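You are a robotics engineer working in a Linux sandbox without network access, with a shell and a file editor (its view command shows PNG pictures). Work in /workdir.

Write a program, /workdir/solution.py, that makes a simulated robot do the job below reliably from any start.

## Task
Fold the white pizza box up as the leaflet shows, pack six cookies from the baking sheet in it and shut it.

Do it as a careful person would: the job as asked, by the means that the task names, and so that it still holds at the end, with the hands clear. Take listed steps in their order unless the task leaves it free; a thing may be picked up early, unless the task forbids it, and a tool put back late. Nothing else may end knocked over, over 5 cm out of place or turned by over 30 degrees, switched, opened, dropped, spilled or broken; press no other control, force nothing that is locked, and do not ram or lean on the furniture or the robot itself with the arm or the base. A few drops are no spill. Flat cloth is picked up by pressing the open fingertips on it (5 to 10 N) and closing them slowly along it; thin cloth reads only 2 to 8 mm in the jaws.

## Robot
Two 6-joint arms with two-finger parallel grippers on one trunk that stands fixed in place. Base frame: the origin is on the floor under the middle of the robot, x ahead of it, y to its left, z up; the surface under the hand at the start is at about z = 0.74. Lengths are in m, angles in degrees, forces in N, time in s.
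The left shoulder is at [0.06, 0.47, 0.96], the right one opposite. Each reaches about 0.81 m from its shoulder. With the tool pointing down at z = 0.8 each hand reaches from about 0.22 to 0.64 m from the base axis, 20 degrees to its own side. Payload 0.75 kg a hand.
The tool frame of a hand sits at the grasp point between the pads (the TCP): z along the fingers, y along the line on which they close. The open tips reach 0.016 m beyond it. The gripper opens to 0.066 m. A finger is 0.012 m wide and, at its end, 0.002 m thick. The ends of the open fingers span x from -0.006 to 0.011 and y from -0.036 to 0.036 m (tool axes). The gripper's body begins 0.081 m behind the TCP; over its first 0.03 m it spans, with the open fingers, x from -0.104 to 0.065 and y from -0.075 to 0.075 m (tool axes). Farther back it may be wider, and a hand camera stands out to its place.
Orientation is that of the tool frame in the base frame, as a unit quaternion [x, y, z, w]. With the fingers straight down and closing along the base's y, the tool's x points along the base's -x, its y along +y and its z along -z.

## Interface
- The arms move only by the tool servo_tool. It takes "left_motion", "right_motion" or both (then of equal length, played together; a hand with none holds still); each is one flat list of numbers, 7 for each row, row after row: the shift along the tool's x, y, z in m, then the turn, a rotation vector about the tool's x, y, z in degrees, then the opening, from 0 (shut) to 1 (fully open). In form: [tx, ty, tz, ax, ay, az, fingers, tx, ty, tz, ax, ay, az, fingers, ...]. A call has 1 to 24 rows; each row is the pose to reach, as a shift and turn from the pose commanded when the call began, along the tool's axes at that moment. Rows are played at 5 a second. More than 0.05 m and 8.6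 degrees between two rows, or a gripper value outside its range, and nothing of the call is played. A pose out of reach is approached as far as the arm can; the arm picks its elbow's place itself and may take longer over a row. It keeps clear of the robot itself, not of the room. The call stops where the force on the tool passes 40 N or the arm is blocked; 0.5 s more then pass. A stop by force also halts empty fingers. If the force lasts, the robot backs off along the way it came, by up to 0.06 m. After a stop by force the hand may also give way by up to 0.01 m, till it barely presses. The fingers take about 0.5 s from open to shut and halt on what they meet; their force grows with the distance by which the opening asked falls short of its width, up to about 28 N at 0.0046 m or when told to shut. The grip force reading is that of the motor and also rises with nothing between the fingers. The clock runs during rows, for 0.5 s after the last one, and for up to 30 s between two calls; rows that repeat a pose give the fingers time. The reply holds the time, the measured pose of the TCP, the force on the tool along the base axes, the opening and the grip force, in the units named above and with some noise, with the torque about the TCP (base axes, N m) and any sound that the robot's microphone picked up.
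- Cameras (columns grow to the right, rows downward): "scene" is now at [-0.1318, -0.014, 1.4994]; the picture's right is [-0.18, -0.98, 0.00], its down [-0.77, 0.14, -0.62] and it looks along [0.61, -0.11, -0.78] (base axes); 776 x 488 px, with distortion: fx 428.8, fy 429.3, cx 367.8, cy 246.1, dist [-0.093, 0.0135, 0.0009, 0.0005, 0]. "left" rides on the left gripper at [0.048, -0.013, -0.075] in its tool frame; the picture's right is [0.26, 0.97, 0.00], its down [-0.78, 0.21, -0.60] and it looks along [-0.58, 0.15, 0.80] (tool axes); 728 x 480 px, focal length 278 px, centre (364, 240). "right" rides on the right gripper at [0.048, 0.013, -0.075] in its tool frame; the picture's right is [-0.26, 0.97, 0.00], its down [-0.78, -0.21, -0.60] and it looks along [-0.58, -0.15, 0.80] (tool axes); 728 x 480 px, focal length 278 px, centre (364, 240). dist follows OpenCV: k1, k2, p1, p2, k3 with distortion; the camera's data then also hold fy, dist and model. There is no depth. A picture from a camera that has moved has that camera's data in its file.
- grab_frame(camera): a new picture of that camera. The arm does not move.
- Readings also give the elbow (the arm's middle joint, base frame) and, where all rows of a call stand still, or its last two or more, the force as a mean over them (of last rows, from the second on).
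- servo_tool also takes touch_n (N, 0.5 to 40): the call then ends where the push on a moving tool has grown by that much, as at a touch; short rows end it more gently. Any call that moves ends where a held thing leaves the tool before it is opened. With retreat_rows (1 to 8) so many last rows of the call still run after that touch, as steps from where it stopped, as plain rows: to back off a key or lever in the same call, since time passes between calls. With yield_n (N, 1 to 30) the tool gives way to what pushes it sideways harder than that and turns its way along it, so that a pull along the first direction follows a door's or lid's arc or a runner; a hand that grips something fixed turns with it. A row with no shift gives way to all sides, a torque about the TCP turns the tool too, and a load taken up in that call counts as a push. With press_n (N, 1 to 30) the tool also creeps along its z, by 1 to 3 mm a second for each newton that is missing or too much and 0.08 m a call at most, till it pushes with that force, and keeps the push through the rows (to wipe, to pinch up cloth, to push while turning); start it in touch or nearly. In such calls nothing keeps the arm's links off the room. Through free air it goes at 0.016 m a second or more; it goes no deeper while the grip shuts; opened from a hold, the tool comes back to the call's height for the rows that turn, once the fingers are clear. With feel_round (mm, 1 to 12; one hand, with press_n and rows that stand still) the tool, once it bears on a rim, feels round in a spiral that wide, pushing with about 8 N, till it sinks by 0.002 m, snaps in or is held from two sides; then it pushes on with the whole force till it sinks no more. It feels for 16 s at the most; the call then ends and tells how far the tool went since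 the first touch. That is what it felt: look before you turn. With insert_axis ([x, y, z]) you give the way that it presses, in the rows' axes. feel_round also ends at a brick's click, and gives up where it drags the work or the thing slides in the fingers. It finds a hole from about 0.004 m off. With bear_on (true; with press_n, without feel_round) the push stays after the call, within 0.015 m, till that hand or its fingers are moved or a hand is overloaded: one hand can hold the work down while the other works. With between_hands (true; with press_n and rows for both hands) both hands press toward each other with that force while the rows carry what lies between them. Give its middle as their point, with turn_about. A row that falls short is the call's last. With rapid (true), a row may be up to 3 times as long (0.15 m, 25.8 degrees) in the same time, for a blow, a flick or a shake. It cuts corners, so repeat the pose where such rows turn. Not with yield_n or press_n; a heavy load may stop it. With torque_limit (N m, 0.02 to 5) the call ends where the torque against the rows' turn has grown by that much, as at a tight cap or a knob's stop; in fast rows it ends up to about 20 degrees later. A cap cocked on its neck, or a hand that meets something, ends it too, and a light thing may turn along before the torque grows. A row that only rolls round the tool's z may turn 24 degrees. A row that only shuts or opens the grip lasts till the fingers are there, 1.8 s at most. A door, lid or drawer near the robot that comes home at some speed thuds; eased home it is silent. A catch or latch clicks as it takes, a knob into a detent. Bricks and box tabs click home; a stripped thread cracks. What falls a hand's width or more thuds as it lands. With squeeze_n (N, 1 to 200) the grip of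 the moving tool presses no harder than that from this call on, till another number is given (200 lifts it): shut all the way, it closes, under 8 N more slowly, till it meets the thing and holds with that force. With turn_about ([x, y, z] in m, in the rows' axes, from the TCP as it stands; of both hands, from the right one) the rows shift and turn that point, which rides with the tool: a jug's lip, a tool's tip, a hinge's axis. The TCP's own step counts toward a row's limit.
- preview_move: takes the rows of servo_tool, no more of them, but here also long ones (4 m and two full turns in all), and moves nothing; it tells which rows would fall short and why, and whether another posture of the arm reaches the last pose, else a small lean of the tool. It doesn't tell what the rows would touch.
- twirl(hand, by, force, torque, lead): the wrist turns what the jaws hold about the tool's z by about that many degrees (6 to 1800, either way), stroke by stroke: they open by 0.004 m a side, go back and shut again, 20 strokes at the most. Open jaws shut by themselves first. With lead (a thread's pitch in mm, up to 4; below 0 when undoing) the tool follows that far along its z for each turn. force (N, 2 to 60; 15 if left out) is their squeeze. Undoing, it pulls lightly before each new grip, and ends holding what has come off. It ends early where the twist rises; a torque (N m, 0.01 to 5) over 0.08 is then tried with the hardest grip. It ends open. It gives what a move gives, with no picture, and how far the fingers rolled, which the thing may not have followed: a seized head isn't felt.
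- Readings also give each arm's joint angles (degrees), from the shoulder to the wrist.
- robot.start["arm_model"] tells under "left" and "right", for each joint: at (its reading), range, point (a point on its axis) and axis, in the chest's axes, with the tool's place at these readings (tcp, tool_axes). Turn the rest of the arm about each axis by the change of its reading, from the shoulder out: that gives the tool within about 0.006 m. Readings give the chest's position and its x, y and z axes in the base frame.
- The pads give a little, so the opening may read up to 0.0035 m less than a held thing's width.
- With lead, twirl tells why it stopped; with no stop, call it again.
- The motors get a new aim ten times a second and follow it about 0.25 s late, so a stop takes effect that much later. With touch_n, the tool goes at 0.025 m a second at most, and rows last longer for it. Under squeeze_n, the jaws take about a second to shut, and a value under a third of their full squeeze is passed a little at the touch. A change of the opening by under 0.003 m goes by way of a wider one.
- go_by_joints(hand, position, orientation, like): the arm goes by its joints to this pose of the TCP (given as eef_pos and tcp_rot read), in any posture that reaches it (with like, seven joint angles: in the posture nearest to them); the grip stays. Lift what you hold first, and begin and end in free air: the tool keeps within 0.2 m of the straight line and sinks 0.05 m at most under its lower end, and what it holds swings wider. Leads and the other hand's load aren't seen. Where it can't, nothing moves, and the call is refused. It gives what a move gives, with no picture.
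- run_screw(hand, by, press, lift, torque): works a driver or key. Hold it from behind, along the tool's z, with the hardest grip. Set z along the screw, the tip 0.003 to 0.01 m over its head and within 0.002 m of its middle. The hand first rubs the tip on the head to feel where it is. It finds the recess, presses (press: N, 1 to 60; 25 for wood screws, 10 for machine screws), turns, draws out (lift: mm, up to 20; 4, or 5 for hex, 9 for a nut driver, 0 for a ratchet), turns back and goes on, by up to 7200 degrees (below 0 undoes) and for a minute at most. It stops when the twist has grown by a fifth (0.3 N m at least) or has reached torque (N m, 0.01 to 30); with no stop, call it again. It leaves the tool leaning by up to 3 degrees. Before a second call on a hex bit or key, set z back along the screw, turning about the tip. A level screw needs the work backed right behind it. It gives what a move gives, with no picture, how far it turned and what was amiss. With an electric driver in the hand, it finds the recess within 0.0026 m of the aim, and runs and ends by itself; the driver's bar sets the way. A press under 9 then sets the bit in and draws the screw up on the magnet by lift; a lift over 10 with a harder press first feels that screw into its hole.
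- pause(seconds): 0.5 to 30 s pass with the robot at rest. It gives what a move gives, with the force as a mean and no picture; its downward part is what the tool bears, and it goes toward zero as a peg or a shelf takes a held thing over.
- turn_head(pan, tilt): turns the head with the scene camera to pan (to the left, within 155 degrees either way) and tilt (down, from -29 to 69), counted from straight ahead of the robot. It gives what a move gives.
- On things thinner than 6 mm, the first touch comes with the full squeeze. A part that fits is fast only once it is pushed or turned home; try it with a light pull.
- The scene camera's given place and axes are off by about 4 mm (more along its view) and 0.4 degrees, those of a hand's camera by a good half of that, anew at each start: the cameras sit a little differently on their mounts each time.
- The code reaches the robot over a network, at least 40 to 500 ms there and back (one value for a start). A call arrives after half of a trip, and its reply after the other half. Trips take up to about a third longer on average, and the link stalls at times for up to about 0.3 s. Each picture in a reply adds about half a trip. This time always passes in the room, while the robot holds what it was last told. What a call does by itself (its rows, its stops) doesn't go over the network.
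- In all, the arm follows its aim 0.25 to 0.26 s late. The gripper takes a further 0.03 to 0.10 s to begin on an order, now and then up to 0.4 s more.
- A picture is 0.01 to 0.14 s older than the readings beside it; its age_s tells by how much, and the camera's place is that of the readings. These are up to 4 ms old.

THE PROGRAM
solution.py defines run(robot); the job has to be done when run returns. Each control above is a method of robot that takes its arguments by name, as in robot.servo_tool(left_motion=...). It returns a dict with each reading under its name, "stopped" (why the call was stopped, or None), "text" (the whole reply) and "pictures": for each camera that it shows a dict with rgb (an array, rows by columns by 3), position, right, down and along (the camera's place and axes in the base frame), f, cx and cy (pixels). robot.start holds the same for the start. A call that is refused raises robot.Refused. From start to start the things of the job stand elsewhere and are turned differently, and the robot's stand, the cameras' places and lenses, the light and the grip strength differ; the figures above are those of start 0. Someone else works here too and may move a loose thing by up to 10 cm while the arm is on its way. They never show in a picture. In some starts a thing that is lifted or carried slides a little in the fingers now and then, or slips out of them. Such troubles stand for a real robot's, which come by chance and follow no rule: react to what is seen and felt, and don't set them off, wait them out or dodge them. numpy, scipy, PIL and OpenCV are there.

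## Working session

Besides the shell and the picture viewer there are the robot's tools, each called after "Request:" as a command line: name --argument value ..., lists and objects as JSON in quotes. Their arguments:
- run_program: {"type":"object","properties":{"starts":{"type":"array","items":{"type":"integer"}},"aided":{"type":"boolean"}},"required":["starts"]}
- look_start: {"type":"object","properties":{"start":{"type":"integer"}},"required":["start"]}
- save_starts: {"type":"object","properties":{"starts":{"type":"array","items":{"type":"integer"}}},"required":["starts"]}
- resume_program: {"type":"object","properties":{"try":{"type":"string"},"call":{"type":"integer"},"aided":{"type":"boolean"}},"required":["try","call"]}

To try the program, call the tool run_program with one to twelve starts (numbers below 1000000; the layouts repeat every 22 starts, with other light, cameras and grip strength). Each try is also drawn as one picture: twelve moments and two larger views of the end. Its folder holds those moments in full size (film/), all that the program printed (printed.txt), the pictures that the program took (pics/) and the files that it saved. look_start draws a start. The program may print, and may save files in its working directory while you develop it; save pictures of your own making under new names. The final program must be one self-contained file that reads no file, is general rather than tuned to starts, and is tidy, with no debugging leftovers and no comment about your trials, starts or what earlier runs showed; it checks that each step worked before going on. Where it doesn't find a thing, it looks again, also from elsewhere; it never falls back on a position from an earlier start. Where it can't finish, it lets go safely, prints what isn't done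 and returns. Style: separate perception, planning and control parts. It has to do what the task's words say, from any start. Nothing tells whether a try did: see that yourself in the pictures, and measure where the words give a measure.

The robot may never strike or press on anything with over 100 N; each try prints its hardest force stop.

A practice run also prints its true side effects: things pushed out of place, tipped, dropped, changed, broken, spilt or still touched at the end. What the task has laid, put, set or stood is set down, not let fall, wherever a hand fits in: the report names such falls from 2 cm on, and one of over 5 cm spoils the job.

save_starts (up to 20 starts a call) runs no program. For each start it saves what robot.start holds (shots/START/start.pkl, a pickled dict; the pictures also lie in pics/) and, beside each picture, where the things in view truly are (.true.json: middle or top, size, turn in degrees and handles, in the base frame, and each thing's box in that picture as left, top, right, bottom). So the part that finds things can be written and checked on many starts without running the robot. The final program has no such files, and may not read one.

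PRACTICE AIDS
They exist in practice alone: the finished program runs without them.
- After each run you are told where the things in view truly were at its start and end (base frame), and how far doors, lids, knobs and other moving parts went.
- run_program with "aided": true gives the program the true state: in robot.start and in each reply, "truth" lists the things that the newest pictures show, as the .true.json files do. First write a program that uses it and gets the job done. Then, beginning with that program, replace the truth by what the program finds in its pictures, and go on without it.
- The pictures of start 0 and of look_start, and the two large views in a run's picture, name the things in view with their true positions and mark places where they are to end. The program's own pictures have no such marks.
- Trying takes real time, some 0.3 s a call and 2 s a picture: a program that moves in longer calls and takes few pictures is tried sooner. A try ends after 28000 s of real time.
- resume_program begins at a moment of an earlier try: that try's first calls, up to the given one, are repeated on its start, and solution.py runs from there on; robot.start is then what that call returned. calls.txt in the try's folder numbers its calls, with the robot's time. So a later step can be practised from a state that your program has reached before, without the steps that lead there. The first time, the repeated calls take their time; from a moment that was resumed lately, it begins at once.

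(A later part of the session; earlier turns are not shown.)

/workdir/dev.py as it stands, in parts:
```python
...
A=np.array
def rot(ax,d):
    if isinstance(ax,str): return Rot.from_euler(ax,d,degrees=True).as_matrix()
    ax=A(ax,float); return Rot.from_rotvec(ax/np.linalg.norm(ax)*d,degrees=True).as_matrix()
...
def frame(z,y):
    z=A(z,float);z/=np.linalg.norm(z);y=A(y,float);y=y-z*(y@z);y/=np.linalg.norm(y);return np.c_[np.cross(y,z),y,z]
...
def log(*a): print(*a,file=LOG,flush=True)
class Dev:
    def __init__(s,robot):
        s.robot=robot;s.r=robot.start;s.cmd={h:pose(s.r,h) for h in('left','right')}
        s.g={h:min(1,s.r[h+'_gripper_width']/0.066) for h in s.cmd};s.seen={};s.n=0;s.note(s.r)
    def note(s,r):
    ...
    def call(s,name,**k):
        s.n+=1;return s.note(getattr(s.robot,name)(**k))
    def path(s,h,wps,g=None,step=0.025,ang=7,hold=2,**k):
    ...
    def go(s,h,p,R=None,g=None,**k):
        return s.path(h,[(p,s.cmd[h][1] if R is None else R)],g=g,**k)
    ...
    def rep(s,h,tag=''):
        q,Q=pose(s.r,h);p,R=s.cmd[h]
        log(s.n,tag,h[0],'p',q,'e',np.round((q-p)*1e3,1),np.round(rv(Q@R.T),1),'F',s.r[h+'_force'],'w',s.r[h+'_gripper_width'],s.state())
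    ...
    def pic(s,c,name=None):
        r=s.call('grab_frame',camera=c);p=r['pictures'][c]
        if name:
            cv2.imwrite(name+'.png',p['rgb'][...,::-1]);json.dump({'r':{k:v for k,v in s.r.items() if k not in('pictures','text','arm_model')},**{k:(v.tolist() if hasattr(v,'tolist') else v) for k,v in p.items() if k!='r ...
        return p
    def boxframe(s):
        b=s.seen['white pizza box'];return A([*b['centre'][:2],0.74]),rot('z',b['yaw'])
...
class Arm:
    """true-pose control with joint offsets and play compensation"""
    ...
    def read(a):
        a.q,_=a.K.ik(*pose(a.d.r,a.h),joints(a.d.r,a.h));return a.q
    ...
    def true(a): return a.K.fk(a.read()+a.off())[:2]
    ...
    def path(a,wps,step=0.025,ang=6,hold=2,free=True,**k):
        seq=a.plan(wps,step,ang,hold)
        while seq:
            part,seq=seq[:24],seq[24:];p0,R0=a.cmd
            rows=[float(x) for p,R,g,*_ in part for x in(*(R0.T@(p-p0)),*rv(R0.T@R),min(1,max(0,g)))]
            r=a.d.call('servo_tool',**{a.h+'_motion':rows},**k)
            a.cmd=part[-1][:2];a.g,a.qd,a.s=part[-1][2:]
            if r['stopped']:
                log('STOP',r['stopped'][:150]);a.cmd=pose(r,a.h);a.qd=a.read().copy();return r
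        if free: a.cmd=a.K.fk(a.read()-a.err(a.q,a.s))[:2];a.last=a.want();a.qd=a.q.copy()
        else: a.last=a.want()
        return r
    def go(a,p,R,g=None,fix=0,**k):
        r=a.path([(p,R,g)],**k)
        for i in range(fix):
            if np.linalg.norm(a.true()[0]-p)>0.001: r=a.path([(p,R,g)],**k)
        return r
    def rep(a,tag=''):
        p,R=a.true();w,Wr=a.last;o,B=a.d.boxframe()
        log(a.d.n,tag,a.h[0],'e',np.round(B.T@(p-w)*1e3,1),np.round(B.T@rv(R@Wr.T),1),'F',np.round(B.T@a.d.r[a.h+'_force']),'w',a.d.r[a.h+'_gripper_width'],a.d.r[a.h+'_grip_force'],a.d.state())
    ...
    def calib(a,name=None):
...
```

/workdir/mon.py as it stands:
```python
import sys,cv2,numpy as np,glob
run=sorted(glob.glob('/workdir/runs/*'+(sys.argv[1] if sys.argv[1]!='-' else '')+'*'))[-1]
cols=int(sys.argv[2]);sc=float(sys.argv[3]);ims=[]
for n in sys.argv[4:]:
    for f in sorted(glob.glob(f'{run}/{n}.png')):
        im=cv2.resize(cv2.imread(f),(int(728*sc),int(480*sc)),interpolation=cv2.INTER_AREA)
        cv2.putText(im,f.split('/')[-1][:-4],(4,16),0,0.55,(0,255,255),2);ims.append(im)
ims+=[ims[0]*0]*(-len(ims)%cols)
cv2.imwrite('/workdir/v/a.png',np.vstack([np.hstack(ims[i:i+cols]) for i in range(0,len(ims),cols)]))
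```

Request:
run_program --starts '[0]' --aided true

```text
start 0: the program ran to its end; ended at 37 s after 29 calls; force stops 0; side effects: none; picture: runs/010_start0/film.png
truly, at the start (base frame, m): white pizza box middle [0.443, -0.223, 0.741], turned -161.0 degrees; cookie middle [0.407, 0.16, 0.753], turned -161.0 degrees; white pizza box inside top [0.443, -0.225, 0.743], turned -161.0 degrees; cookie middle [0.338, 0.068, 0.753], turned 149.0 degrees; cookie middle [0.489, 0.172, 0.753], turned -61.0 degrees; cookie middle [0.501, 0.093, 0.753], turned -11.0 degrees; cookie middle [0.419, 0.081, 0.753], turned -111.0 degrees; cookie middle [0.326, 0.148, 0.753], turned 99.0 degrees; white pizza box right front ear middle [0.288, -0.142, 0.741], turned to -0.0 degrees (shut 90.0, open 0.0); white pizza box front wall middle [0.402, -0.104, 0.741], turned to -0.0 degrees (shut 90.0, open 0.0); white pizza box wall top middle [0.393, -0.078, 0.741], turned to -0.0 degrees (shut 90.0, open 0.0); white pizza box inner wall middle [0.385, -0.053, 0.741], turned to 0.0 degrees (shut 90.0, open 0.0); white pizza box right side middle [0.329, -0.262, 0.741], turned to 0.0 degrees (shut 90.0, open 0.0); baking sheet middle [0.413, 0.12, 0.742], turned -81.0 degrees; white pizza box left front ear middle [0.516, -0.064, 0.741], turned to -0.0 degrees (shut 90.0, open 0.0); white pizza box left side middle [0.557, -0.184, 0.741], turned to 0.0 degrees (shut 90.0, open 0.0)
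truly, at the end (base frame, m): white pizza box middle [0.446, -0.222, 0.741], turned -162.0 degrees; cookie middle [0.407, 0.16, 0.753], turned -161.0 degrees; white pizza box inside top [0.446, -0.224, 0.743], turned -162.0 degrees; cookie middle [0.338, 0.068, 0.753], turned 149.0 degrees; cookie middle [0.489, 0.172, 0.753], turned -61.0 degrees; cookie middle [0.501, 0.093, 0.753], turned -11.0 degrees; cookie middle [0.419, 0.081, 0.753], turned -111.0 degrees; cookie middle [0.326, 0.148, 0.753], turned 99.0 degrees; white pizza box right side middle [0.331, -0.26, 0.742], turned to 0.3 degrees (shut 90.0, open 0.0); white pizza box right front ear middle [0.291, -0.14, 0.742], turned to 0.0 degrees (shut 90.0, open 0.0); white pizza box right back ear middle [0.371, -0.379, 0.742], turned to 0.0 degrees (shut 90.0, open 0.0); white pizza box front wall middle [0.406, -0.103, 0.742], turned to 0.1 degrees (shut 90.0, open 0.0); white pizza box back wall middle [0.486, -0.342, 0.742], turned to 0.2 degrees (shut 90.0, open 0.0); white pizza box wall top middle [0.397, -0.077, 0.742], turned to -0.0 degrees (shut 90.0, open 0.0); white pizza box inner wall middle [0.389, -0.051, 0.742], turned to -0.0 degrees (shut 90.0, open 0.0); white pizza box left side middle [0.56, -0.184, 0.741], turned to 0.0 degrees (shut 90.0, open 0.0)
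truly, parts that move: white pizza box right front ear turns from 90 (shut) to 0 (open) degrees: -0 at the start, -0 to -0 on the way, 0 at the end; white pizza box front wall turns from 90 (shut) to 0 (open) degrees: -0 at the start, -0 to 0.1 on the way, 0.1 at the end; white pizza box wall top turns from 90 (shut) to 0 (open) degrees: -0 at the start, -0 to -0 on the way, -0 at the end; white pizza box inner wall turns from 90 (shut) to 0 (open) degrees: 0 at the start, 0 to 0 on the way, -0 at the end; white pizza box right side turns from 90 (shut) to 0 (open) degrees: 0 at the start, 0 to 0.3 on the way, 0.3 at the end; white pizza box left front ear turns from 90 (shut) to 0 (open) degrees: -0 at the start, -0 to -0 on the way, -0 at the end; white pizza box left side turns from 90 (shut) to 0 (open) degrees: 0 at the start, 0 to 0 on the way, 0 at the end; white pizza box back wall turns from 90 (shut) to 0 (open) degrees: -0 at the start, -0 to 0.2 on the way, 0.2 at the end
```

```bash
cd /workdir; cat $(ls -d runs/*|tail -1)/log.txt; python3 mon.py - 3 0.7 'a?*'
```

```text
calib 234 0.13 [ 0.   0.  -1.   0.  -0.2 -1.8 -0.   0.  -0.   0.   0.  -0. ] [-0.  0. -0.  0.  0. -0.]
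2  r e [ 1.   1.2 -2.3] [-0.1 -0.5 -0.2] F [ 6. -1. -1.] w 0.0663 0.2 box[0.443, -0.223, 0.741] -161.0 t0
calib 137 0.15 [-0.3 -0.4  0.1 -0.2 -1.2 -2.2  2.2  0.8  0.   0.  -0.  -0. ] [-0.  -0.3  0.7 -0.1 -0.4 -0.1]
4  r e [-1.1 -2.   1.5] [-0.   0.7  0.1] F [-3. -1.  2.] w 0.0663 0.1 box[0.443, -0.223, 0.741] -161.0 t0
calib 106 0.2 [-0.  -0.5  0.1  0.2 -0.9 -2.  -0.  -0.7  0.1 -0.2  0.1  0.1] [-0.   0.  -0.1  0.4  0.1 -0.3]
7  r e [-1.4 -0.3  2.1] [-0.   0.4 -0.2] F [-4. -1. -2.] w 0.0663 0.1 box[0.443, -0.223, 0.741] -161.0 t0
calib 100 0.09 [ 0.  -0.7  0.6  0.2 -1.2 -2.  -1.  -0.5 -0.4 -0.3  0.   0. ] [ 0.2 -0.   0.2  0.1 -0.3  0.1]
10  r e [-0.9  0.4  0.2] [-0.3 -0.   0.4] F [2. 1. 2.] w 0.0663 0.0 box[0.443, -0.223, 0.741] -161.0 t0
STOP stopped in row 4 (right hand): the force on the tool changed by as much as was asked; the commanded pose now lies on the row's line, as far along as t
11 touch r e [-2.4  0.7 -2.7] [-0.1  0.5 -0.4] F [-1. -0.  1.] w 0.0656 0.0 box[0.443, -0.223, 0.741] -161.0 t0
[0.1464 0.0004 0.002 ] [0.0805 0.001  0.0056]
13 w0.063 r e [-1.1  0.   2.1] [ 0.  -0.3  0.2] F [ 2.  1. -1.] w 0.0629 0.0 box[0.443, -0.223, 0.741] -161.0 t0
14 w0.059 r e [-1.9 -0.8  3.3] [-0.  -0.   0.2] F [ 3.  0. -1.] w 0.059 0.0 box[0.446, -0.222, 0.742] -162.0 t0
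15 w0.055 r e [-1.7 -1.4  3.6] [-0.1  0.3  0.2] F [2. 1. 1.] w 0.055 0.1 box[0.446, -0.222, 0.742] -162.0 t0
17 t0 r e [-3.3 -1.5  5.4] [-0.1  0.3  0.5] F [4. 1. 2.] w 0.055 0.1 box[0.446, -0.222, 0.742] -162.0 t0
18 t-3 r e [-3.1 -0.5  5.5] [-0.2  0.6  0.3] F [3. 1. 1.] w 0.055 0.2 box[0.446, -0.222, 0.742] -162.0 t0
19 t-6 r e [-2.6 -0.4  4.8] [-0.1  0.5  0.2] F [3. 1. 1.] w 0.055 0.1 box[0.446, -0.222, 0.742] -162.0 t0
20 t-10 r e [-3.2 -0.6  5. ] [-0.1  0.3  0.4] F [4. 1. 1.] w 0.055 0.1 box[0.446, -0.222, 0.742] -162.0 t0
22 t-15 r e [-4.2  0.   4.8] [-0.2  0.6  0.3] F [4. 1. 1.] w 0.055 0.2 box[0.446, -0.222, 0.742] -162.0 t0
23 t-20 r e [-4.1 -0.6  4.8] [0.  0.4 0.5] F [4. 2. 1.] w 0.055 0.1 box[0.446, -0.222, 0.742] -162.0 t0
24 t-30 r e [-3.7  0.1  4.1] [0.1 0.5 0. ] F [5. 1. 0.] w 0.055 0.0 box[0.446, -0.222, 0.742] -162.0 t0
25 t-40 r e [-3.9 -0.5  3.9] [-0.1  0.4  0.6] F [5. 1. 1.] w 0.055 0.1 box[0.446, -0.222, 0.742] -162.0 t0
27 open r e [-4.7 -0.3  2.5] [-0.1  0.6  0.2] F [-7. -2. -2.] w 0.0659 0.2 box[0.446, -0.222, 0.741] -162.0 t0
28 up r e [-4.4 -0.2  3.1] [0.2 0.2 0.2] F [-1. -0. -3.] w 0.0659 0.0 box[0.446, -0.222, 0.741] -162.0 t0
29  r e [-4.4 -0.2  3.1] [0.2 0.2 0.2] F [-1. -0. -3.] w 0.0659 0.0 box[0.446, -0.222, 0.741] -162.0 t0
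```

View /workdir/v/a.png

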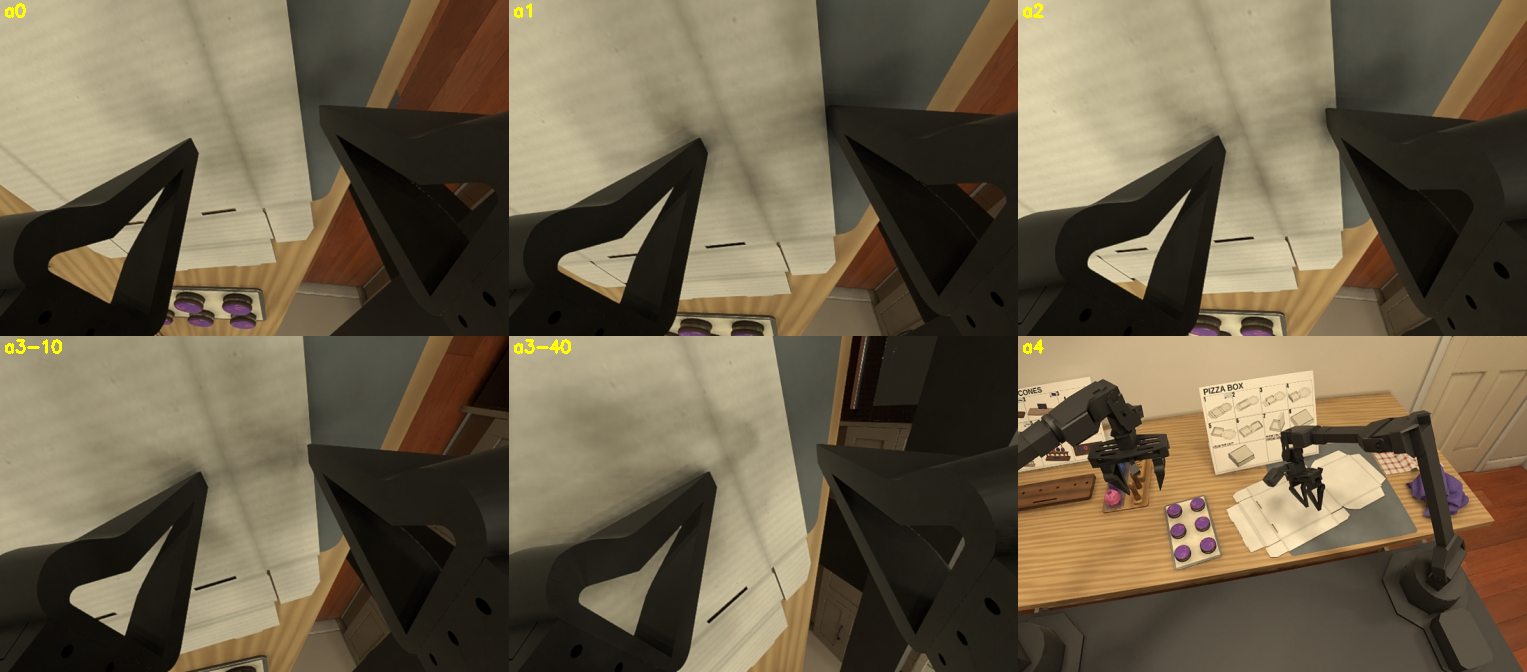

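```bash
cd /workdir; python3 - <<'E'
s=open('dev.py').read()
s=s.replace("            r=a.d.call('servo_tool',**{a.h+'_motion':rows},**k)\n","            if 'press_n' in k: k['insert_axis']=[float(x) for x in R0.T@[0,0,-1]]\n            r=a.d.call('servo_tool',**{a.h+'_motion':rows},**k)\n")
s=s.replace("r['stopped'][:150]","r['stopped'][:250]")
open('dev.py','w').write(s)
E
cat > solution.py <<'E'
import sys; sys.path.insert(0,'/workdir')
from dev import *
def run(robot):
    d=Dev(robot);h='right';a=Arm(d,h)
    o,B=d.boxframe()
    W=lambda *p:o+B@A(p)
    def T(tilt): return B@rot('y',tilt)@frame([0,0,-1],[1,0,0])
    def tip(p,R,y=0): return p-R@A([0.003,y,0.016])
    a.calib()
    a.go(W(0.05,-0.1,0.15),T(0));a.calib()
    R=T(2.6);PB=lambda z:W(0.0855,0,z)
    a.go(tip(PB(0.04),R,-0.033),R,fix=1);a.calib()
    a.go(tip(PB(0.010),R,-0.033),R,fix=1);a.rep()
    z=0.008
    while d.r[h+'_force'][2]<8:
        z-=0.001;a.go(tip(PB(z),R,-0.033),R,free=False,hold=1)
    a.rep(f'touch {z}');p,Q=a.true();log(B.T@(p+Q@[0.003,0.033,0.016]-o),B.T@(p+Q@[0.003,-0.033,0.016]-o));d.pic(h,'a1')
    for w in (0.063,0.059,0.055):
        a.go(tip(PB(z),R,-w/2),R,g=w/0.066,free=False);a.rep(f'w{w}')
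    d.pic(h,'a2')
    for t in (0,-3,-6,-10,-15,-20,-30,-40):
        R=T(t);a.go(tip(PB(z),R,-w/2),R,free=False,ang=3);a.rep(f't{t}')
        z+=np.clip((d.r[h+'_force'][2]-10)/6000,-0.001,0.001)
        if t in(-3,-10,-40): d.pic(h,f'a3{t}')
    a.go(tip(PB(z),R,-0.033),R,g=1,free=False);a.rep('open')
    a.go(tip(PB(0.08),R,-0.033),R);a.rep('up');d.pic('scene','a4');a.rep()
E
```

```text
(no output)
```

Request:
run_program --starts '[0]' --aided true

```text
start 0: the program ran to its end; ended at 38 s after 33 calls; force stops 0; side effects: none; picture: runs/011_start0/film.png
truly, at the start (base frame, m): white pizza box middle [0.443, -0.223, 0.741], turned -161.0 degrees; cookie middle [0.407, 0.16, 0.753], turned -161.0 degrees; white pizza box inside top [0.443, -0.225, 0.743], turned -161.0 degrees; cookie middle [0.338, 0.068, 0.753], turned 149.0 degrees; cookie middle [0.489, 0.172, 0.753], turned -61.0 degrees; cookie middle [0.501, 0.093, 0.753], turned -11.0 degrees; cookie middle [0.419, 0.081, 0.753], turned -111.0 degrees; cookie middle [0.326, 0.148, 0.753], turned 99.0 degrees; white pizza box right front ear middle [0.288, -0.142, 0.741], turned to -0.0 degrees (shut 90.0, open 0.0); white pizza box front wall middle [0.402, -0.104, 0.741], turned to -0.0 degrees (shut 90.0, open 0.0); white pizza box wall top middle [0.393, -0.078, 0.741], turned to -0.0 degrees (shut 90.0, open 0.0); white pizza box inner wall middle [0.385, -0.053, 0.741], turned to 0.0 degrees (shut 90.0, open 0.0); white pizza box right side middle [0.329, -0.262, 0.741], turned to 0.0 degrees (shut 90.0, open 0.0); baking sheet middle [0.413, 0.12, 0.742], turned -81.0 degrees; white pizza box left front ear middle [0.516, -0.064, 0.741], turned to -0.0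 degrees (shut 90.0, open 0.0); white pizza box left side middle [0.557, -0.184, 0.741], turned to 0.0 degrees (shut 90.0, open 0.0)
truly, at the end (base frame, m): white pizza box middle [0.446, -0.222, 0.741], turned -161.0 degrees; cookie middle [0.407, 0.16, 0.753], turned -161.0 degrees; white pizza box inside top [0.446, -0.223, 0.743], turned -161.0 degrees; cookie middle [0.338, 0.068, 0.753], turned 149.0 degrees; cookie middle [0.489, 0.172, 0.753], turned -61.0 degrees; cookie middle [0.501, 0.093, 0.753], turned -11.0 degrees; cookie middle [0.419, 0.081, 0.753], turned -111.0 degrees; cookie middle [0.326, 0.148, 0.753], turned 99.0 degrees; white pizza box right side middle [0.331, -0.26, 0.742], turned to 0.1 degrees (shut 90.0, open 0.0); white pizza box right front ear middle [0.291, -0.14, 0.742], turned to 0.0 degrees (shut 90.0, open 0.0); white pizza box right back ear middle [0.371, -0.379, 0.742], turned to 0.1 degrees (shut 90.0, open 0.0); white pizza box front wall middle [0.405, -0.103, 0.742], turned to 0.0 degrees (shut 90.0, open 0.0); white pizza box back wall middle [0.486, -0.341, 0.742], turned to 0.1 degrees (shut 90.0, open 0.0); white pizza box wall top middle [0.397, -0.077, 0.742], turned to -0.0 degrees (shut 90.0, open 0.0); white pizza box inner wall middle [0.388, -0.051, 0.742], turned to -0.0 degrees (shut 90.0, open 0.0); white pizza box left side middle [0.56, -0.183, 0.741], turned to -0.0 degrees (shut 90.0, open 0.0)
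truly, parts that move: white pizza box right front ear turns from 90 (shut) to 0 (open) degrees: -0 at the start, -0 to -0 on the way, 0 at the end; white pizza box front wall turns from 90 (shut) to 0 (open) degrees: -0 at the start, -0 to -0 on the way, 0 at the end; white pizza box wall top turns from 90 (shut) to 0 (open) degrees: -0 at the start, -0 to -0 on the way, -0 at the end; white pizza box inner wall turns from 90 (shut) to 0 (open) degrees: 0 at the start, 0 to 0 on the way, -0 at the end; white pizza box right side turns from 90 (shut) to 0 (open) degrees: 0 at the start, 0 to 0.1 on the way, 0.1 at the end; white pizza box left front ear turns from 90 (shut) to 0 (open) degrees: -0 at the start, -0 to -0 on the way, -0 at the end; white pizza box left side turns from 90 (shut) to 0 (open) degrees: 0 at the start, 0 to 0 on the way, -0 at the end; white pizza box back wall turns from 90 (shut) to 0 (open) degrees: -0 at the start, -0 to 0.1 on the way, 0.1 at the end
```

```bash
cd /workdir; cat $(ls -d runs/*|tail -1)/log.txt; python3 mon.py - 3 0.7 'a?*'
```

```text
calib 234 0.13 [ 0.   0.  -1.   0.  -0.2 -1.8 -0.   0.  -0.   0.   0.  -0. ] [-0.  0. -0.  0.  0. -0.]
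calib 105 0.18 [-0.1 -0.1 -0.6  0.4 -0.3 -2.2 -0.4  0.6 -0.1 -0.2  0.1  0. ] [-0.1  0.   0.1  0.2 -0.1 -0.3]
calib 99 0.09 [-0.1 -0.4  0.1  0.3 -0.9 -2.2 -1.3  1.  -0.7 -0.2  0.  -0. ] [ 0.2 -0.   0.4  0.1 -0.4  0. ]
8  r e [-0.1  0.1 -0.5] [-0.  -0.3 -0.1] F [-0. -1. -2.] w 0.0663 0.0 box[0.443, -0.223, 0.741] -161.0 t0
14 touch 0.002 r e [-0.7  0.3  3. ] [ 0.1  0.4 -0.2] F [-1.  1. 14.] w 0.0663 0.1 box[0.443, -0.223, 0.741] -161.0 t0
[0.1506 0.0002 0.0017] [0.0847 0.0004 0.0053]
16 w0.063 r e [ 1.7 -0.1  2.5] [ 0.3  0.2 -0.1] F [ 6.  2. 11.] w 0.0636 1.6 box[0.443, -0.223, 0.741] -161.0 t0
17 w0.059 r e [ 4.2 -0.1  2.2] [ 0.4 -0.2  0.2] F [10.  3. 14.] w 0.0592 2.4 box[0.443, -0.223, 0.741] -161.0 t0
18 w0.055 r e [ 2.1 -0.8  2.1] [0.1 0.  0.2] F [ 8.  1. 11.] w 0.0554 0.1 box[0.445, -0.222, 0.741] -161.0 t0
20 t0 r e [ 1.2 -1.1  2.2] [0.1 0.  0.2] F [ 7.  1. 10.] w 0.0548 0.0 box[0.445, -0.222, 0.741] -161.0 t0
21 t-3 r e [ 0.9 -1.5  2.3] [0.2 0.1 0.1] F [6. 2. 8.] w 0.0548 0.0 box[0.445, -0.222, 0.741] -161.0 t0
23 t-6 r e [ 0.8 -1.7  2.8] [0.4 0.2 0.2] F [6. 2. 9.] w 0.0545 0.0 box[0.445, -0.222, 0.741] -161.0 t0
24 t-10 r e [ 0.5 -1.9  3.2] [0.4 0.  0.1] F [ 8.  1. 10.] w 0.0545 0.0 box[0.445, -0.222, 0.741] -161.0 t0
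26 t-15 r e [ 0.3 -2.1  3.2] [0.1 0.2 0.1] F [ 8.  2. 13.] w 0.0541 0.1 box[0.445, -0.222, 0.741] -161.0 t0
27 t-20 r e [ 0.4 -2.5  3. ] [0.4 0.5 0.1] F [ 7.  1. 11.] w 0.0543 0.0 box[0.445, -0.222, 0.741] -161.0 t0
28 t-30 r e [ 0.1 -2.8  3.7] [0.1 0.5 0.1] F [ 4. -0.  9.] w 0.0543 0.2 box[0.445, -0.222, 0.741] -161.0 t0
29 t-40 r e [-0.1 -2.8  4.4] [-0.2  0.6  0.1] F [4. 1. 9.] w 0.0543 0.0 box[0.445, -0.222, 0.741] -161.0 t0
31 open r e [-0.3 -2.7  4.3] [-0.2  0.6  0.1] F [-4. -1.  5.] w 0.0655 0.1 box[0.446, -0.222, 0.741] -161.0 t0
32 up r e [ 0.2 -1.  -1.1] [ 0.4  0.1 -0.1] F [-1. -1. -3.] w 0.0658 0.0 box[0.446, -0.222, 0.741] -161.0 t0
33  r e [ 0.2 -1.  -1.1] [ 0.4  0.1 -0.1] F [-1. -1. -3.] w 0.0658 0.0 box[0.446, -0.222, 0.741] -161.0 t0
```

View /workdir/v/a.png

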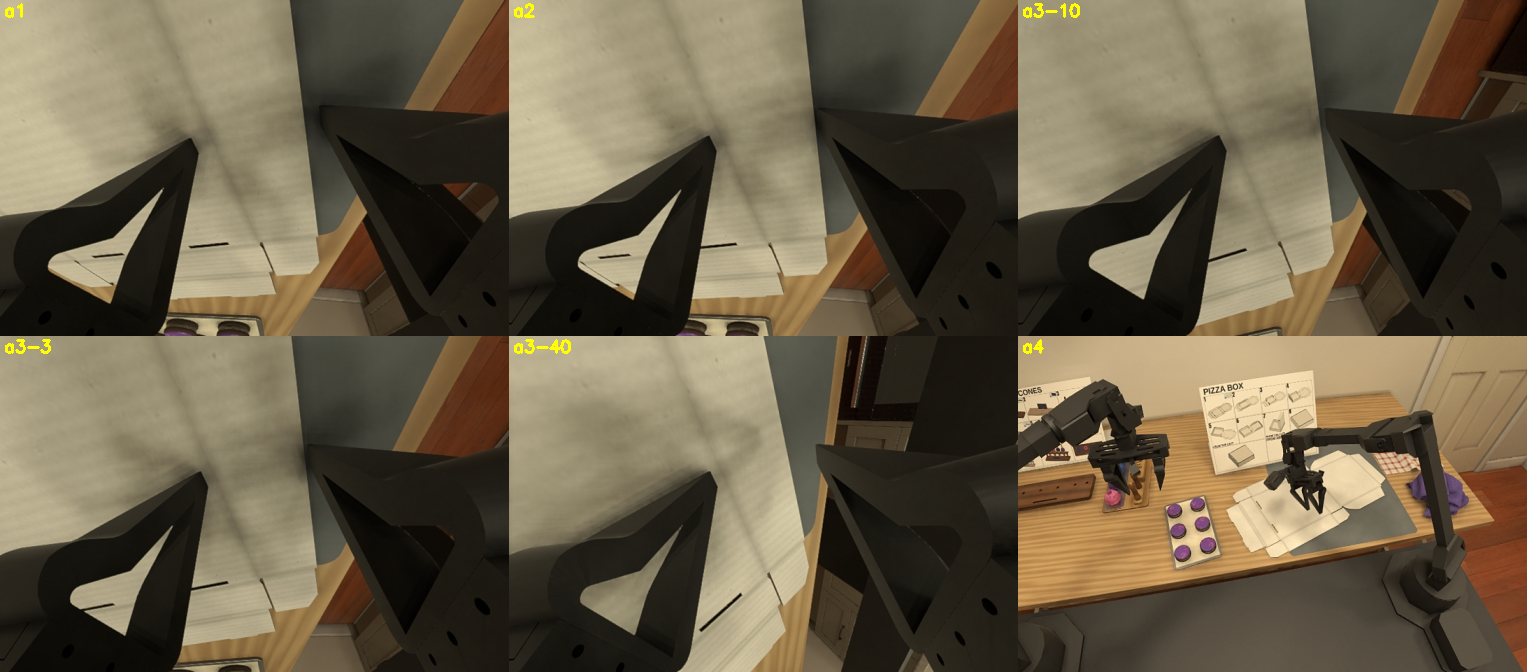

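```bash
cd /workdir; cat > solution.py <<'E'
import sys; sys.path.insert(0,'/workdir')
from dev import *
def run(robot):
    d=Dev(robot);h='right';a=Arm(d,h)
    o,B=d.boxframe()
    W=lambda *p:o+B@A(p)
    def T(tilt): return B@rot('y',tilt)@frame([0,0,-1],[1,0,0])
    def tip(p,R,y=0): return p-R@A([0.003,y,0.016])
    a.calib()
    a.go(W(0.05,-0.1,0.15),T(0));a.calib()
    R=T(1.3);PB=lambda z:W(0.084,0,z)
    a.go(tip(PB(0.04),R,-0.033),R,fix=1);a.calib()
    a.go(tip(PB(0.010),R,-0.033),R,fix=1);a.rep()
    z=0.008
    while d.r[h+'_force'][2]<8:
        z-=0.001;a.go(tip(PB(z),R,-0.033),R,free=False,hold=1)
    a.rep(f'touch {z}');p,Q=a.true();log(B.T@(p+Q@[0.003,0.033,0.016]-o),B.T@(p+Q@[0.003,-0.033,0.016]-o));d.pic(h,'a1')
    for w in (0.062,0.058,0.054,0.05):
        a.go(tip(PB(z),R,-max(w,0.056)/2),R,g=w/0.066,free=False,squeeze_n=6);a.rep(f'w{w}')
    d.pic(h,'a2');w=d.r[h+'_gripper_width']
    for t in (0,-3,-6,-10,-15,-20,-30,-40):
        R=T(t);a.go(tip(PB(z),R,-w/2),R,g=0.04/.066,free=False,ang=3);a.rep(f't{t}')
        z+=np.clip((d.r[h+'_force'][2]-10)/6000,-0.001,0.001)
        if t in(-3,-10,-40): d.pic(h,f'a3{t}')
    a.go(tip(PB(z),R,-0.033),R,g=1,free=False);a.rep('open')
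    a.go(tip(PB(0.08),R,-0.033),R);a.rep('up');d.pic('scene','a4');a.rep()
E
```

```text
(no output)
```

Request:
run_program --starts '[0]' --aided true

```text
start 0: the program ran to its end; ended at 43 s after 33 calls; force stops 1, the hardest at 40 N; side effects: none; picture: runs/012_start0/film.png
truly, at the start (base frame, m): white pizza box middle [0.443, -0.223, 0.741], turned -161.0 degrees; cookie middle [0.407, 0.16, 0.753], turned -161.0 degrees; white pizza box inside top [0.443, -0.225, 0.743], turned -161.0 degrees; cookie middle [0.338, 0.068, 0.753], turned 149.0 degrees; cookie middle [0.489, 0.172, 0.753], turned -61.0 degrees; cookie middle [0.501, 0.093, 0.753], turned -11.0 degrees; cookie middle [0.419, 0.081, 0.753], turned -111.0 degrees; cookie middle [0.326, 0.148, 0.753], turned 99.0 degrees; white pizza box right front ear middle [0.288, -0.142, 0.741], turned to -0.0 degrees (shut 90.0, open 0.0); white pizza box front wall middle [0.402, -0.104, 0.741], turned to -0.0 degrees (shut 90.0, open 0.0); white pizza box wall top middle [0.393, -0.078, 0.741], turned to -0.0 degrees (shut 90.0, open 0.0); white pizza box inner wall middle [0.385, -0.053, 0.741], turned to 0.0 degrees (shut 90.0, open 0.0); white pizza box right side middle [0.329, -0.262, 0.741], turned to 0.0 degrees (shut 90.0, open 0.0); baking sheet middle [0.413, 0.12, 0.742], turned -81.0 degrees; white pizza box left front ear middle [0.516, -0.064, 0.741], turned to -0.0 degrees (shut 90.0, open 0.0); white pizza box left side middle [0.557, -0.184, 0.741], turned to 0.0 degrees (shut 90.0, open 0.0)
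truly, at the end (base frame, m): white pizza box middle [0.451, -0.221, 0.741], turned -162.0 degrees; cookie middle [0.407, 0.16, 0.753], turned -161.0 degrees; white pizza box inside top [0.451, -0.223, 0.743], turned -162.0 degrees; cookie middle [0.338, 0.068, 0.753], turned 149.0 degrees; cookie middle [0.489, 0.172, 0.753], turned -61.0 degrees; cookie middle [0.501, 0.093, 0.753], turned -11.0 degrees; cookie middle [0.419, 0.081, 0.753], turned -111.0 degrees; cookie middle [0.326, 0.148, 0.753], turned 99.0 degrees; white pizza box right side middle [0.336, -0.259, 0.742], turned to 0.3 degrees (shut 90.0, open 0.0); white pizza box right front ear middle [0.297, -0.137, 0.742], turned to 0.3 degrees (shut 90.0, open 0.0); white pizza box right back ear middle [0.375, -0.378, 0.742], turned to 0.4 degrees (shut 90.0, open 0.0); white pizza box front wall middle [0.412, -0.102, 0.742], turned to 0.2 degrees (shut 90.0, open 0.0); white pizza box back wall middle [0.49, -0.341, 0.742], turned to 0.0 degrees (shut 90.0, open 0.0); white pizza box wall top middle [0.404, -0.076, 0.742], turned to -0.0 degrees (shut 90.0, open 0.0); white pizza box inner wall middle [0.395, -0.05, 0.742], turned to -0.0 degrees (shut 90.0, open 0.0); white pizza box left side middle [0.566, -0.184, 0.741], turned to -0.0 degrees (shut 90.0, open 0.0)
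truly, parts that move: white pizza box right front ear turns from 90 (shut) to 0 (open) degrees: -0 at the start, -0 to 0.3 on the way, 0.3 at the end; white pizza box front wall turns from 90 (shut) to 0 (open) degrees: -0 at the start, -0 to 0.2 on the way, 0.2 at the end; white pizza box wall top turns from 90 (shut) to 0 (open) degrees: -0 at the start, -0 to -0 on the way, -0 at the end; white pizza box inner wall turns from 90 (shut) to 0 (open) degrees: 0 at the start, 0 to 0 on the way, -0 at the end; white pizza box right side turns from 90 (shut) to 0 (open) degrees: 0 at the start, 0 to 0.3 on the way, 0.3 at the end; white pizza box left front ear turns from 90 (shut) to 0 (open) degrees: -0 at the start, -0 to -0 on the way, -0 at the end; white pizza box left side turns from 90 (shut) to 0 (open) degrees: 0 at the start, 0 to 0 on the way, -0 at the end; white pizza box back wall turns from 90 (shut) to 0 (open) degrees: -0 at the start, -0 to 0.1 on the way, 0 at the end
```

```bash
cd /workdir; cat $(ls -d runs/*|tail -1)/log.txt | grep -v calib; python3 mon.py - 3 0.6 'a?*'
```

```text
8  r e [-0.8 -0.7 -0.1] [0.  0.  0.2] F [ 0. -0.  1.] w 0.0663 0.1 box[0.443, -0.223, 0.741] -161.0 t0
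13 touch 0.003 r e [ 0.2 -0.1  1.2] [-0.3  0.1 -0.2] F [-1.  0.  9.] w 0.0656 0.0 box[0.443, -0.223, 0.741] -161.0 t0
[ 0.1502 -0.0003  0.0026] [ 0.0842 -0.0001  0.0042]
15 w0.062 r e [ 1.3 -0.5  1.2] [-0.2 -0.4 -0.1] F [4. 2. 5.] w 0.0626 0.1 box[0.442, -0.223, 0.741] -161.0 t0
16 w0.058 r e [ 2.3 -0.6  1.3] [-0.2 -0.3 -0.2] F [3. 1. 7.] w 0.0573 0.1 box[0.442, -0.223, 0.741] -161.0 t0
17 w0.054 r e [ 3.  -0.7  1.2] [-0.2 -0.3 -0.3] F [6. 1. 8.] w 0.057 6.9 box[0.442, -0.223, 0.741] -161.0 t0
18 w0.05 r e [ 2.  -0.5  1.1] [-0.2 -0.3 -0.3] F [5. 1. 7.] w 0.0569 6.0 box[0.443, -0.223, 0.741] -161.0 t0
20 t0 r e [ 0.8 -0.7  1.4] [-0.1 -0.2 -0.1] F [ 3. -0.  7.] w 0.0464 2.6 box[0.445, -0.223, 0.741] -161.0 t0
21 t-3 r e [ 0.6 -1.2  1.6] [-0.2 -0.1 -0. ] F [2. 1. 5.] w 0.0404 0.2 box[0.446, -0.222, 0.741] -161.0 t0
23 t-6 r e [ 0.6 -1.3  1.8] [0.3 0.1 0. ] F [5. 1. 9.] w 0.0403 0.0 box[0.446, -0.222, 0.741] -161.0 t0
24 t-10 r e [ 0.5 -1.6  1.8] [-0.1 -0.1  0.1] F [5. 1. 9.] w 0.0399 0.2 box[0.446, -0.222, 0.741] -161.0 t0
26 t-15 r e [ 0.4 -1.6  1.4] [-0.3 -0.1  0.1] F [ 5.  1. 10.] w 0.0399 0.1 box[0.446, -0.222, 0.741] -161.0 t0
27 t-20 r e [ 0.5 -2.   1.2] [-0.2  0.2  0. ] F [4. 0. 7.] w 0.0401 0.1 box[0.446, -0.222, 0.741] -161.0 t0
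28 t-30 r e [ 0.7 -2.3  1. ] [-0.  -0.2  0.1] F [ 4. -0.  7.] w 0.0395 0.0 box[0.446, -0.222, 0.741] -161.0 t0
29 t-40 r e [ 0.9 -2.2  1. ] [-0.2  0.   0.1] F [4. 0. 7.] w 0.0395 0.0 box[0.446, -0.222, 0.741] -161.0 t0
STOP stopped in row 2 (right hand): the force on the tool passed its limit at 40 N (the readings are from after the stop); the commanded pose is now the measured one
31 open r e [ 4.9 -3.1  8.6] [ 0.1 -1.5 -0.1] F [0. 0. 1.] w 0.0597 0.0 box[0.45, -0.222, 0.741] -162.0 t0
32 up r e [-2.7  0.6  2.8] [-0.2  0.8  0.2] F [-2. -1. -3.] w 0.0655 0.0 box[0.451, -0.221, 0.741] -162.0 t0
33  r e [-2.7  0.6  2.8] [-0.2  0.8  0.2] F [-2. -1. -3.] w 0.0655 0.0 box[0.451, -0.221, 0.741] -162.0 t0
```

View /workdir/v/a.png

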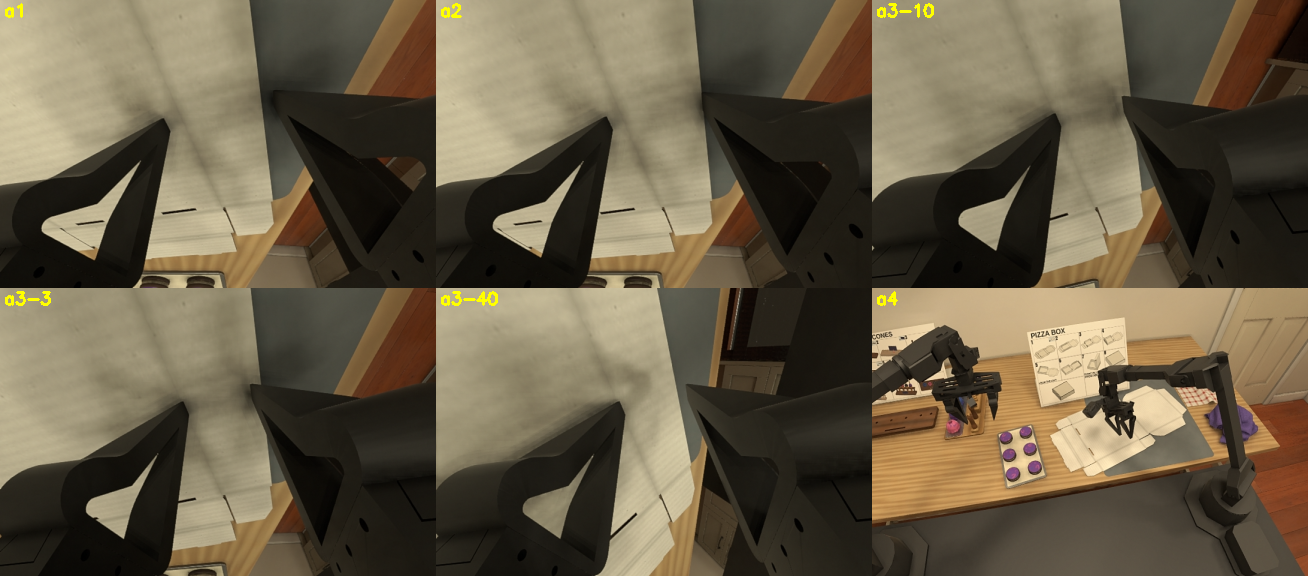

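```bash
cd /workdir; cat > solution.py <<'E'
import sys; sys.path.insert(0,'/workdir')
from dev import *
def run(robot):
    d=Dev(robot);h='right';a=Arm(d,h)
    o,B=d.boxframe()
    W=lambda *p:o+B@A(p)
    def T(tilt): return B@rot('y',tilt)@frame([0,0,-1],[1,0,0])
    def tip(p,R,y=0): return p-R@A([0.003,y,0.016])
    a.calib()
    a.go(W(0.05,-0.1,0.15),T(0));a.calib()
    R=T(1.6);PB=lambda z:W(0.0815,0,z)
    a.go(tip(PB(0.04),R,-0.033),R,fix=1);a.calib()
    a.go(tip(PB(0.010),R,-0.033),R,fix=1);a.rep()
    z=0.007
    while d.r[h+'_force'][2]<13:
        z-=0.001;a.go(tip(PB(z),R,-0.033),R,free=False,hold=1)
    a.rep(f'touch {z}');p,Q=a.true();log(B.T@(p+Q@[0.003,0.033,0.016]-o),B.T@(p+Q@[0.003,-0.033,0.016]-o));d.pic(h,'a1')
    for w in (0.06,0.054):
        a.go(tip(PB(z),R,-max(w,0.06)/2),R,g=w/0.066,free=False,squeeze_n=2.5,hold=3);a.rep(f'w{w}')
    d.pic(h,'a2');w=d.r[h+'_gripper_width']
    for t in (0,-3,-6,-10,-15,-20,-30,-40):
        R=T(t);a.go(tip(PB(z),R,-w/2),R,g=0.045/.066,free=False,ang=3);a.rep(f't{t}')
        z+=np.clip((d.r[h+'_force'][2]-14)/6000,-0.001,0.001)
        if t in(-3,-10,-40): d.pic(h,f'a3{t}')
    a.go(tip(PB(z+0.005),R,-w/2),R,free=False);a.rep('off')
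    a.go(tip(PB(z+0.005),R,-0.033),R,g=1,free=False);a.rep('open')
    a.go(tip(PB(0.08),R,-0.033),R);a.rep('up');d.pic('scene','a4');a.rep()
E
```

```text
(no output)
```

Request:
run_program --starts '[0]' --aided true

```text
start 0: the program ran to its end; ended at 44 s after 34 calls; force stops 0; side effects: none; picture: runs/013_start0/film.png
truly, at the start (base frame, m): white pizza box middle [0.443, -0.223, 0.741], turned -161.0 degrees; cookie middle [0.407, 0.16, 0.753], turned -161.0 degrees; white pizza box inside top [0.443, -0.225, 0.743], turned -161.0 degrees; cookie middle [0.338, 0.068, 0.753], turned 149.0 degrees; cookie middle [0.489, 0.172, 0.753], turned -61.0 degrees; cookie middle [0.501, 0.093, 0.753], turned -11.0 degrees; cookie middle [0.419, 0.081, 0.753], turned -111.0 degrees; cookie middle [0.326, 0.148, 0.753], turned 99.0 degrees; white pizza box right front ear middle [0.288, -0.142, 0.741], turned to -0.0 degrees (shut 90.0, open 0.0); white pizza box front wall middle [0.402, -0.104, 0.741], turned to -0.0 degrees (shut 90.0, open 0.0); white pizza box wall top middle [0.393, -0.078, 0.741], turned to -0.0 degrees (shut 90.0, open 0.0); white pizza box inner wall middle [0.385, -0.053, 0.741], turned to 0.0 degrees (shut 90.0, open 0.0); white pizza box right side middle [0.329, -0.262, 0.741], turned to 0.0 degrees (shut 90.0, open 0.0); baking sheet middle [0.413, 0.12, 0.742], turned -81.0 degrees; white pizza box left front ear middle [0.516, -0.064, 0.741], turned to -0.0 degrees (shut 90.0, open 0.0); white pizza box left side middle [0.557, -0.184, 0.741], turned to 0.0 degrees (shut 90.0, open 0.0)
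truly, at the end (base frame, m): white pizza box middle [0.444, -0.223, 0.741], turned -161.0 degrees; cookie middle [0.407, 0.16, 0.753], turned -161.0 degrees; white pizza box inside top [0.444, -0.224, 0.743], turned -161.0 degrees; cookie middle [0.338, 0.068, 0.753], turned 149.0 degrees; cookie middle [0.489, 0.172, 0.753], turned -61.0 degrees; cookie middle [0.501, 0.093, 0.753], turned -11.0 degrees; cookie middle [0.419, 0.081, 0.753], turned -111.0 degrees; cookie middle [0.326, 0.148, 0.753], turned 99.0 degrees; white pizza box right side middle [0.33, -0.262, 0.742], turned to 0.4 degrees (shut 90.0, open 0.0); white pizza box right front ear middle [0.288, -0.141, 0.742], turned to 0.4 degrees (shut 90.0, open 0.0); white pizza box right back ear middle [0.37, -0.38, 0.742], turned to 0.3 degrees (shut 90.0, open 0.0); white pizza box front wall middle [0.403, -0.104, 0.742], turned to 0.2 degrees (shut 90.0, open 0.0); white pizza box back wall middle [0.484, -0.342, 0.741], turned to -0.0 degrees (shut 90.0, open 0.0); white pizza box wall top middle [0.394, -0.078, 0.742], turned to 0.0 degrees (shut 90.0, open 0.0); white pizza box inner wall middle [0.385, -0.052, 0.742], turned to -0.0 degrees (shut 90.0, open 0.0); white pizza box left side middle [0.558, -0.184, 0.742], turned to 0.0 degrees (shut 90.0, open 0.0)
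truly, parts that move: white pizza box right front ear turns from 90 (shut) to 0 (open) degrees: -0 at the start, -0 to 0.4 on the way, 0.4 at the end; white pizza box front wall turns from 90 (shut) to 0 (open) degrees: -0 at the start, -0 to 0.2 on the way, 0.2 at the end; white pizza box wall top turns from 90 (shut) to 0 (open) degrees: -0 at the start, -0 to -0 on the way, 0 at the end; white pizza box inner wall turns from 90 (shut) to 0 (open) degrees: 0 at the start, 0 to 0 on the way, -0 at the end; white pizza box right side turns from 90 (shut) to 0 (open) degrees: 0 at the start, 0 to 5.7 on the way, 0.4 at the end; white pizza box left front ear turns from 90 (shut) to 0 (open) degrees: -0 at the start, -0 to -0 on the way, -0 at the end; white pizza box left side turns from 90 (shut) to 0 (open) degrees: 0 at the start, 0 to 0 on the way, 0 at the end; white pizza box back wall turns from 90 (shut) to 0 (open) degrees: -0 at the start, -0 to -0 on the way, -0 at the end
```

```bash
cd /workdir; cat $(ls -d runs/*|tail -1)/log.txt | grep -v calib; python3 mon.py - 3 0.6 'a?*'
```

```text
8  r e [ 0.  -1.4 -1. ] [-0.1 -0.   0.2] F [-2. -1. -1.] w 0.0663 0.2 box[0.443, -0.223, 0.741] -161.0 t0
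15 touch 0.0 r e [ 0.2 -0.1  3.9] [-0.4  0.6 -0.1] F [ 4.  1. 15.] w 0.0655 0.2 box[0.443, -0.223, 0.741] -161.0 t0
[ 0.1475 -0.0003  0.0017] [ 0.0815 -0.0001  0.0043]
17 w0.06 r e [ 0.9 -0.3  4.1] [-0.3  0.4 -0.1] F [ 8.  2. 11.] w 0.0605 3.6 box[0.443, -0.223, 0.741] -161.0 t0
18 w0.054 r e [ 0.3 -0.5  4.2] [-0.3  0.4 -0.2] F [ 6.  2. 11.] w 0.0605 3.0 box[0.443, -0.223, 0.741] -161.0 t0
20 t0 r e [-0.  -0.8  4. ] [-0.2  0.7 -0.2] F [ 7.  3. 13.] w 0.0605 2.7 box[0.443, -0.223, 0.741] -161.0 t0 rs=2
21 t-3 r e [ 0.  -0.9  4.3] [-0.   0.6 -0.1] F [ 6.  2. 11.] w 0.0606 3.0 box[0.443, -0.223, 0.741] -161.0 t0 rs=6
23 t-6 r e [-5.  -0.9  4.4] [-0.2  0.9 -0.1] F [-1. -0.  6.] w 0.044 1.2 box[0.44, -0.223, 0.741] -161.0 t0
24 t-10 r e [-4.3 -1.   5. ] [-0.3  0.9  0.1] F [2. 1. 9.] w 0.0444 0.1 box[0.44, -0.223, 0.741] -161.0 t0
26 t-15 r e [-4.3 -1.2  5.2] [-0.5  1.3  0.1] F [ 3.  2. 13.] w 0.0439 0.0 box[0.44, -0.223, 0.741] -161.0 t0
27 t-20 r e [-4.  -1.5  5. ] [-0.2  1.3  0.2] F [ 2.  0. 11.] w 0.0441 0.1 box[0.44, -0.223, 0.741] -161.0 t0
28 t-30 r e [-3.9 -1.7  5. ] [-0.5  1.   0.2] F [ 0.  0. 11.] w 0.0442 0.0 box[0.44, -0.223, 0.741] -161.0 t0
29 t-40 r e [-3.4 -1.7  4.9] [-0.4  1.2  0. ] F [ 0.  0. 11.] w 0.0437 0.0 box[0.44, -0.223, 0.741] -161.0 t0
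31 off r e [-1.5 -1.4  1.4] [-0.3  0.6  0.1] F [-3. -1. -2.] w 0.0446 0.0 box[0.439, -0.224, 0.741] -161.0 t0
32 open r e [-2.  -1.6  5.7] [-0.5  1.   0.2] F [-7. -2.  3.] w 0.0652 0.1 box[0.444, -0.222, 0.741] -161.0 t0
33 up r e [ 3.5  0.3 -1. ] [-0.  -0.1  0. ] F [ 0.  1. -4.] w 0.0651 0.0 box[0.444, -0.223, 0.741] -161.0 t0
34  r e [ 3.5  0.3 -1. ] [-0.  -0.1  0. ] F [ 0.  1. -4.] w 0.0651 0.0 box[0.444, -0.223, 0.741] -161.0 t0
```

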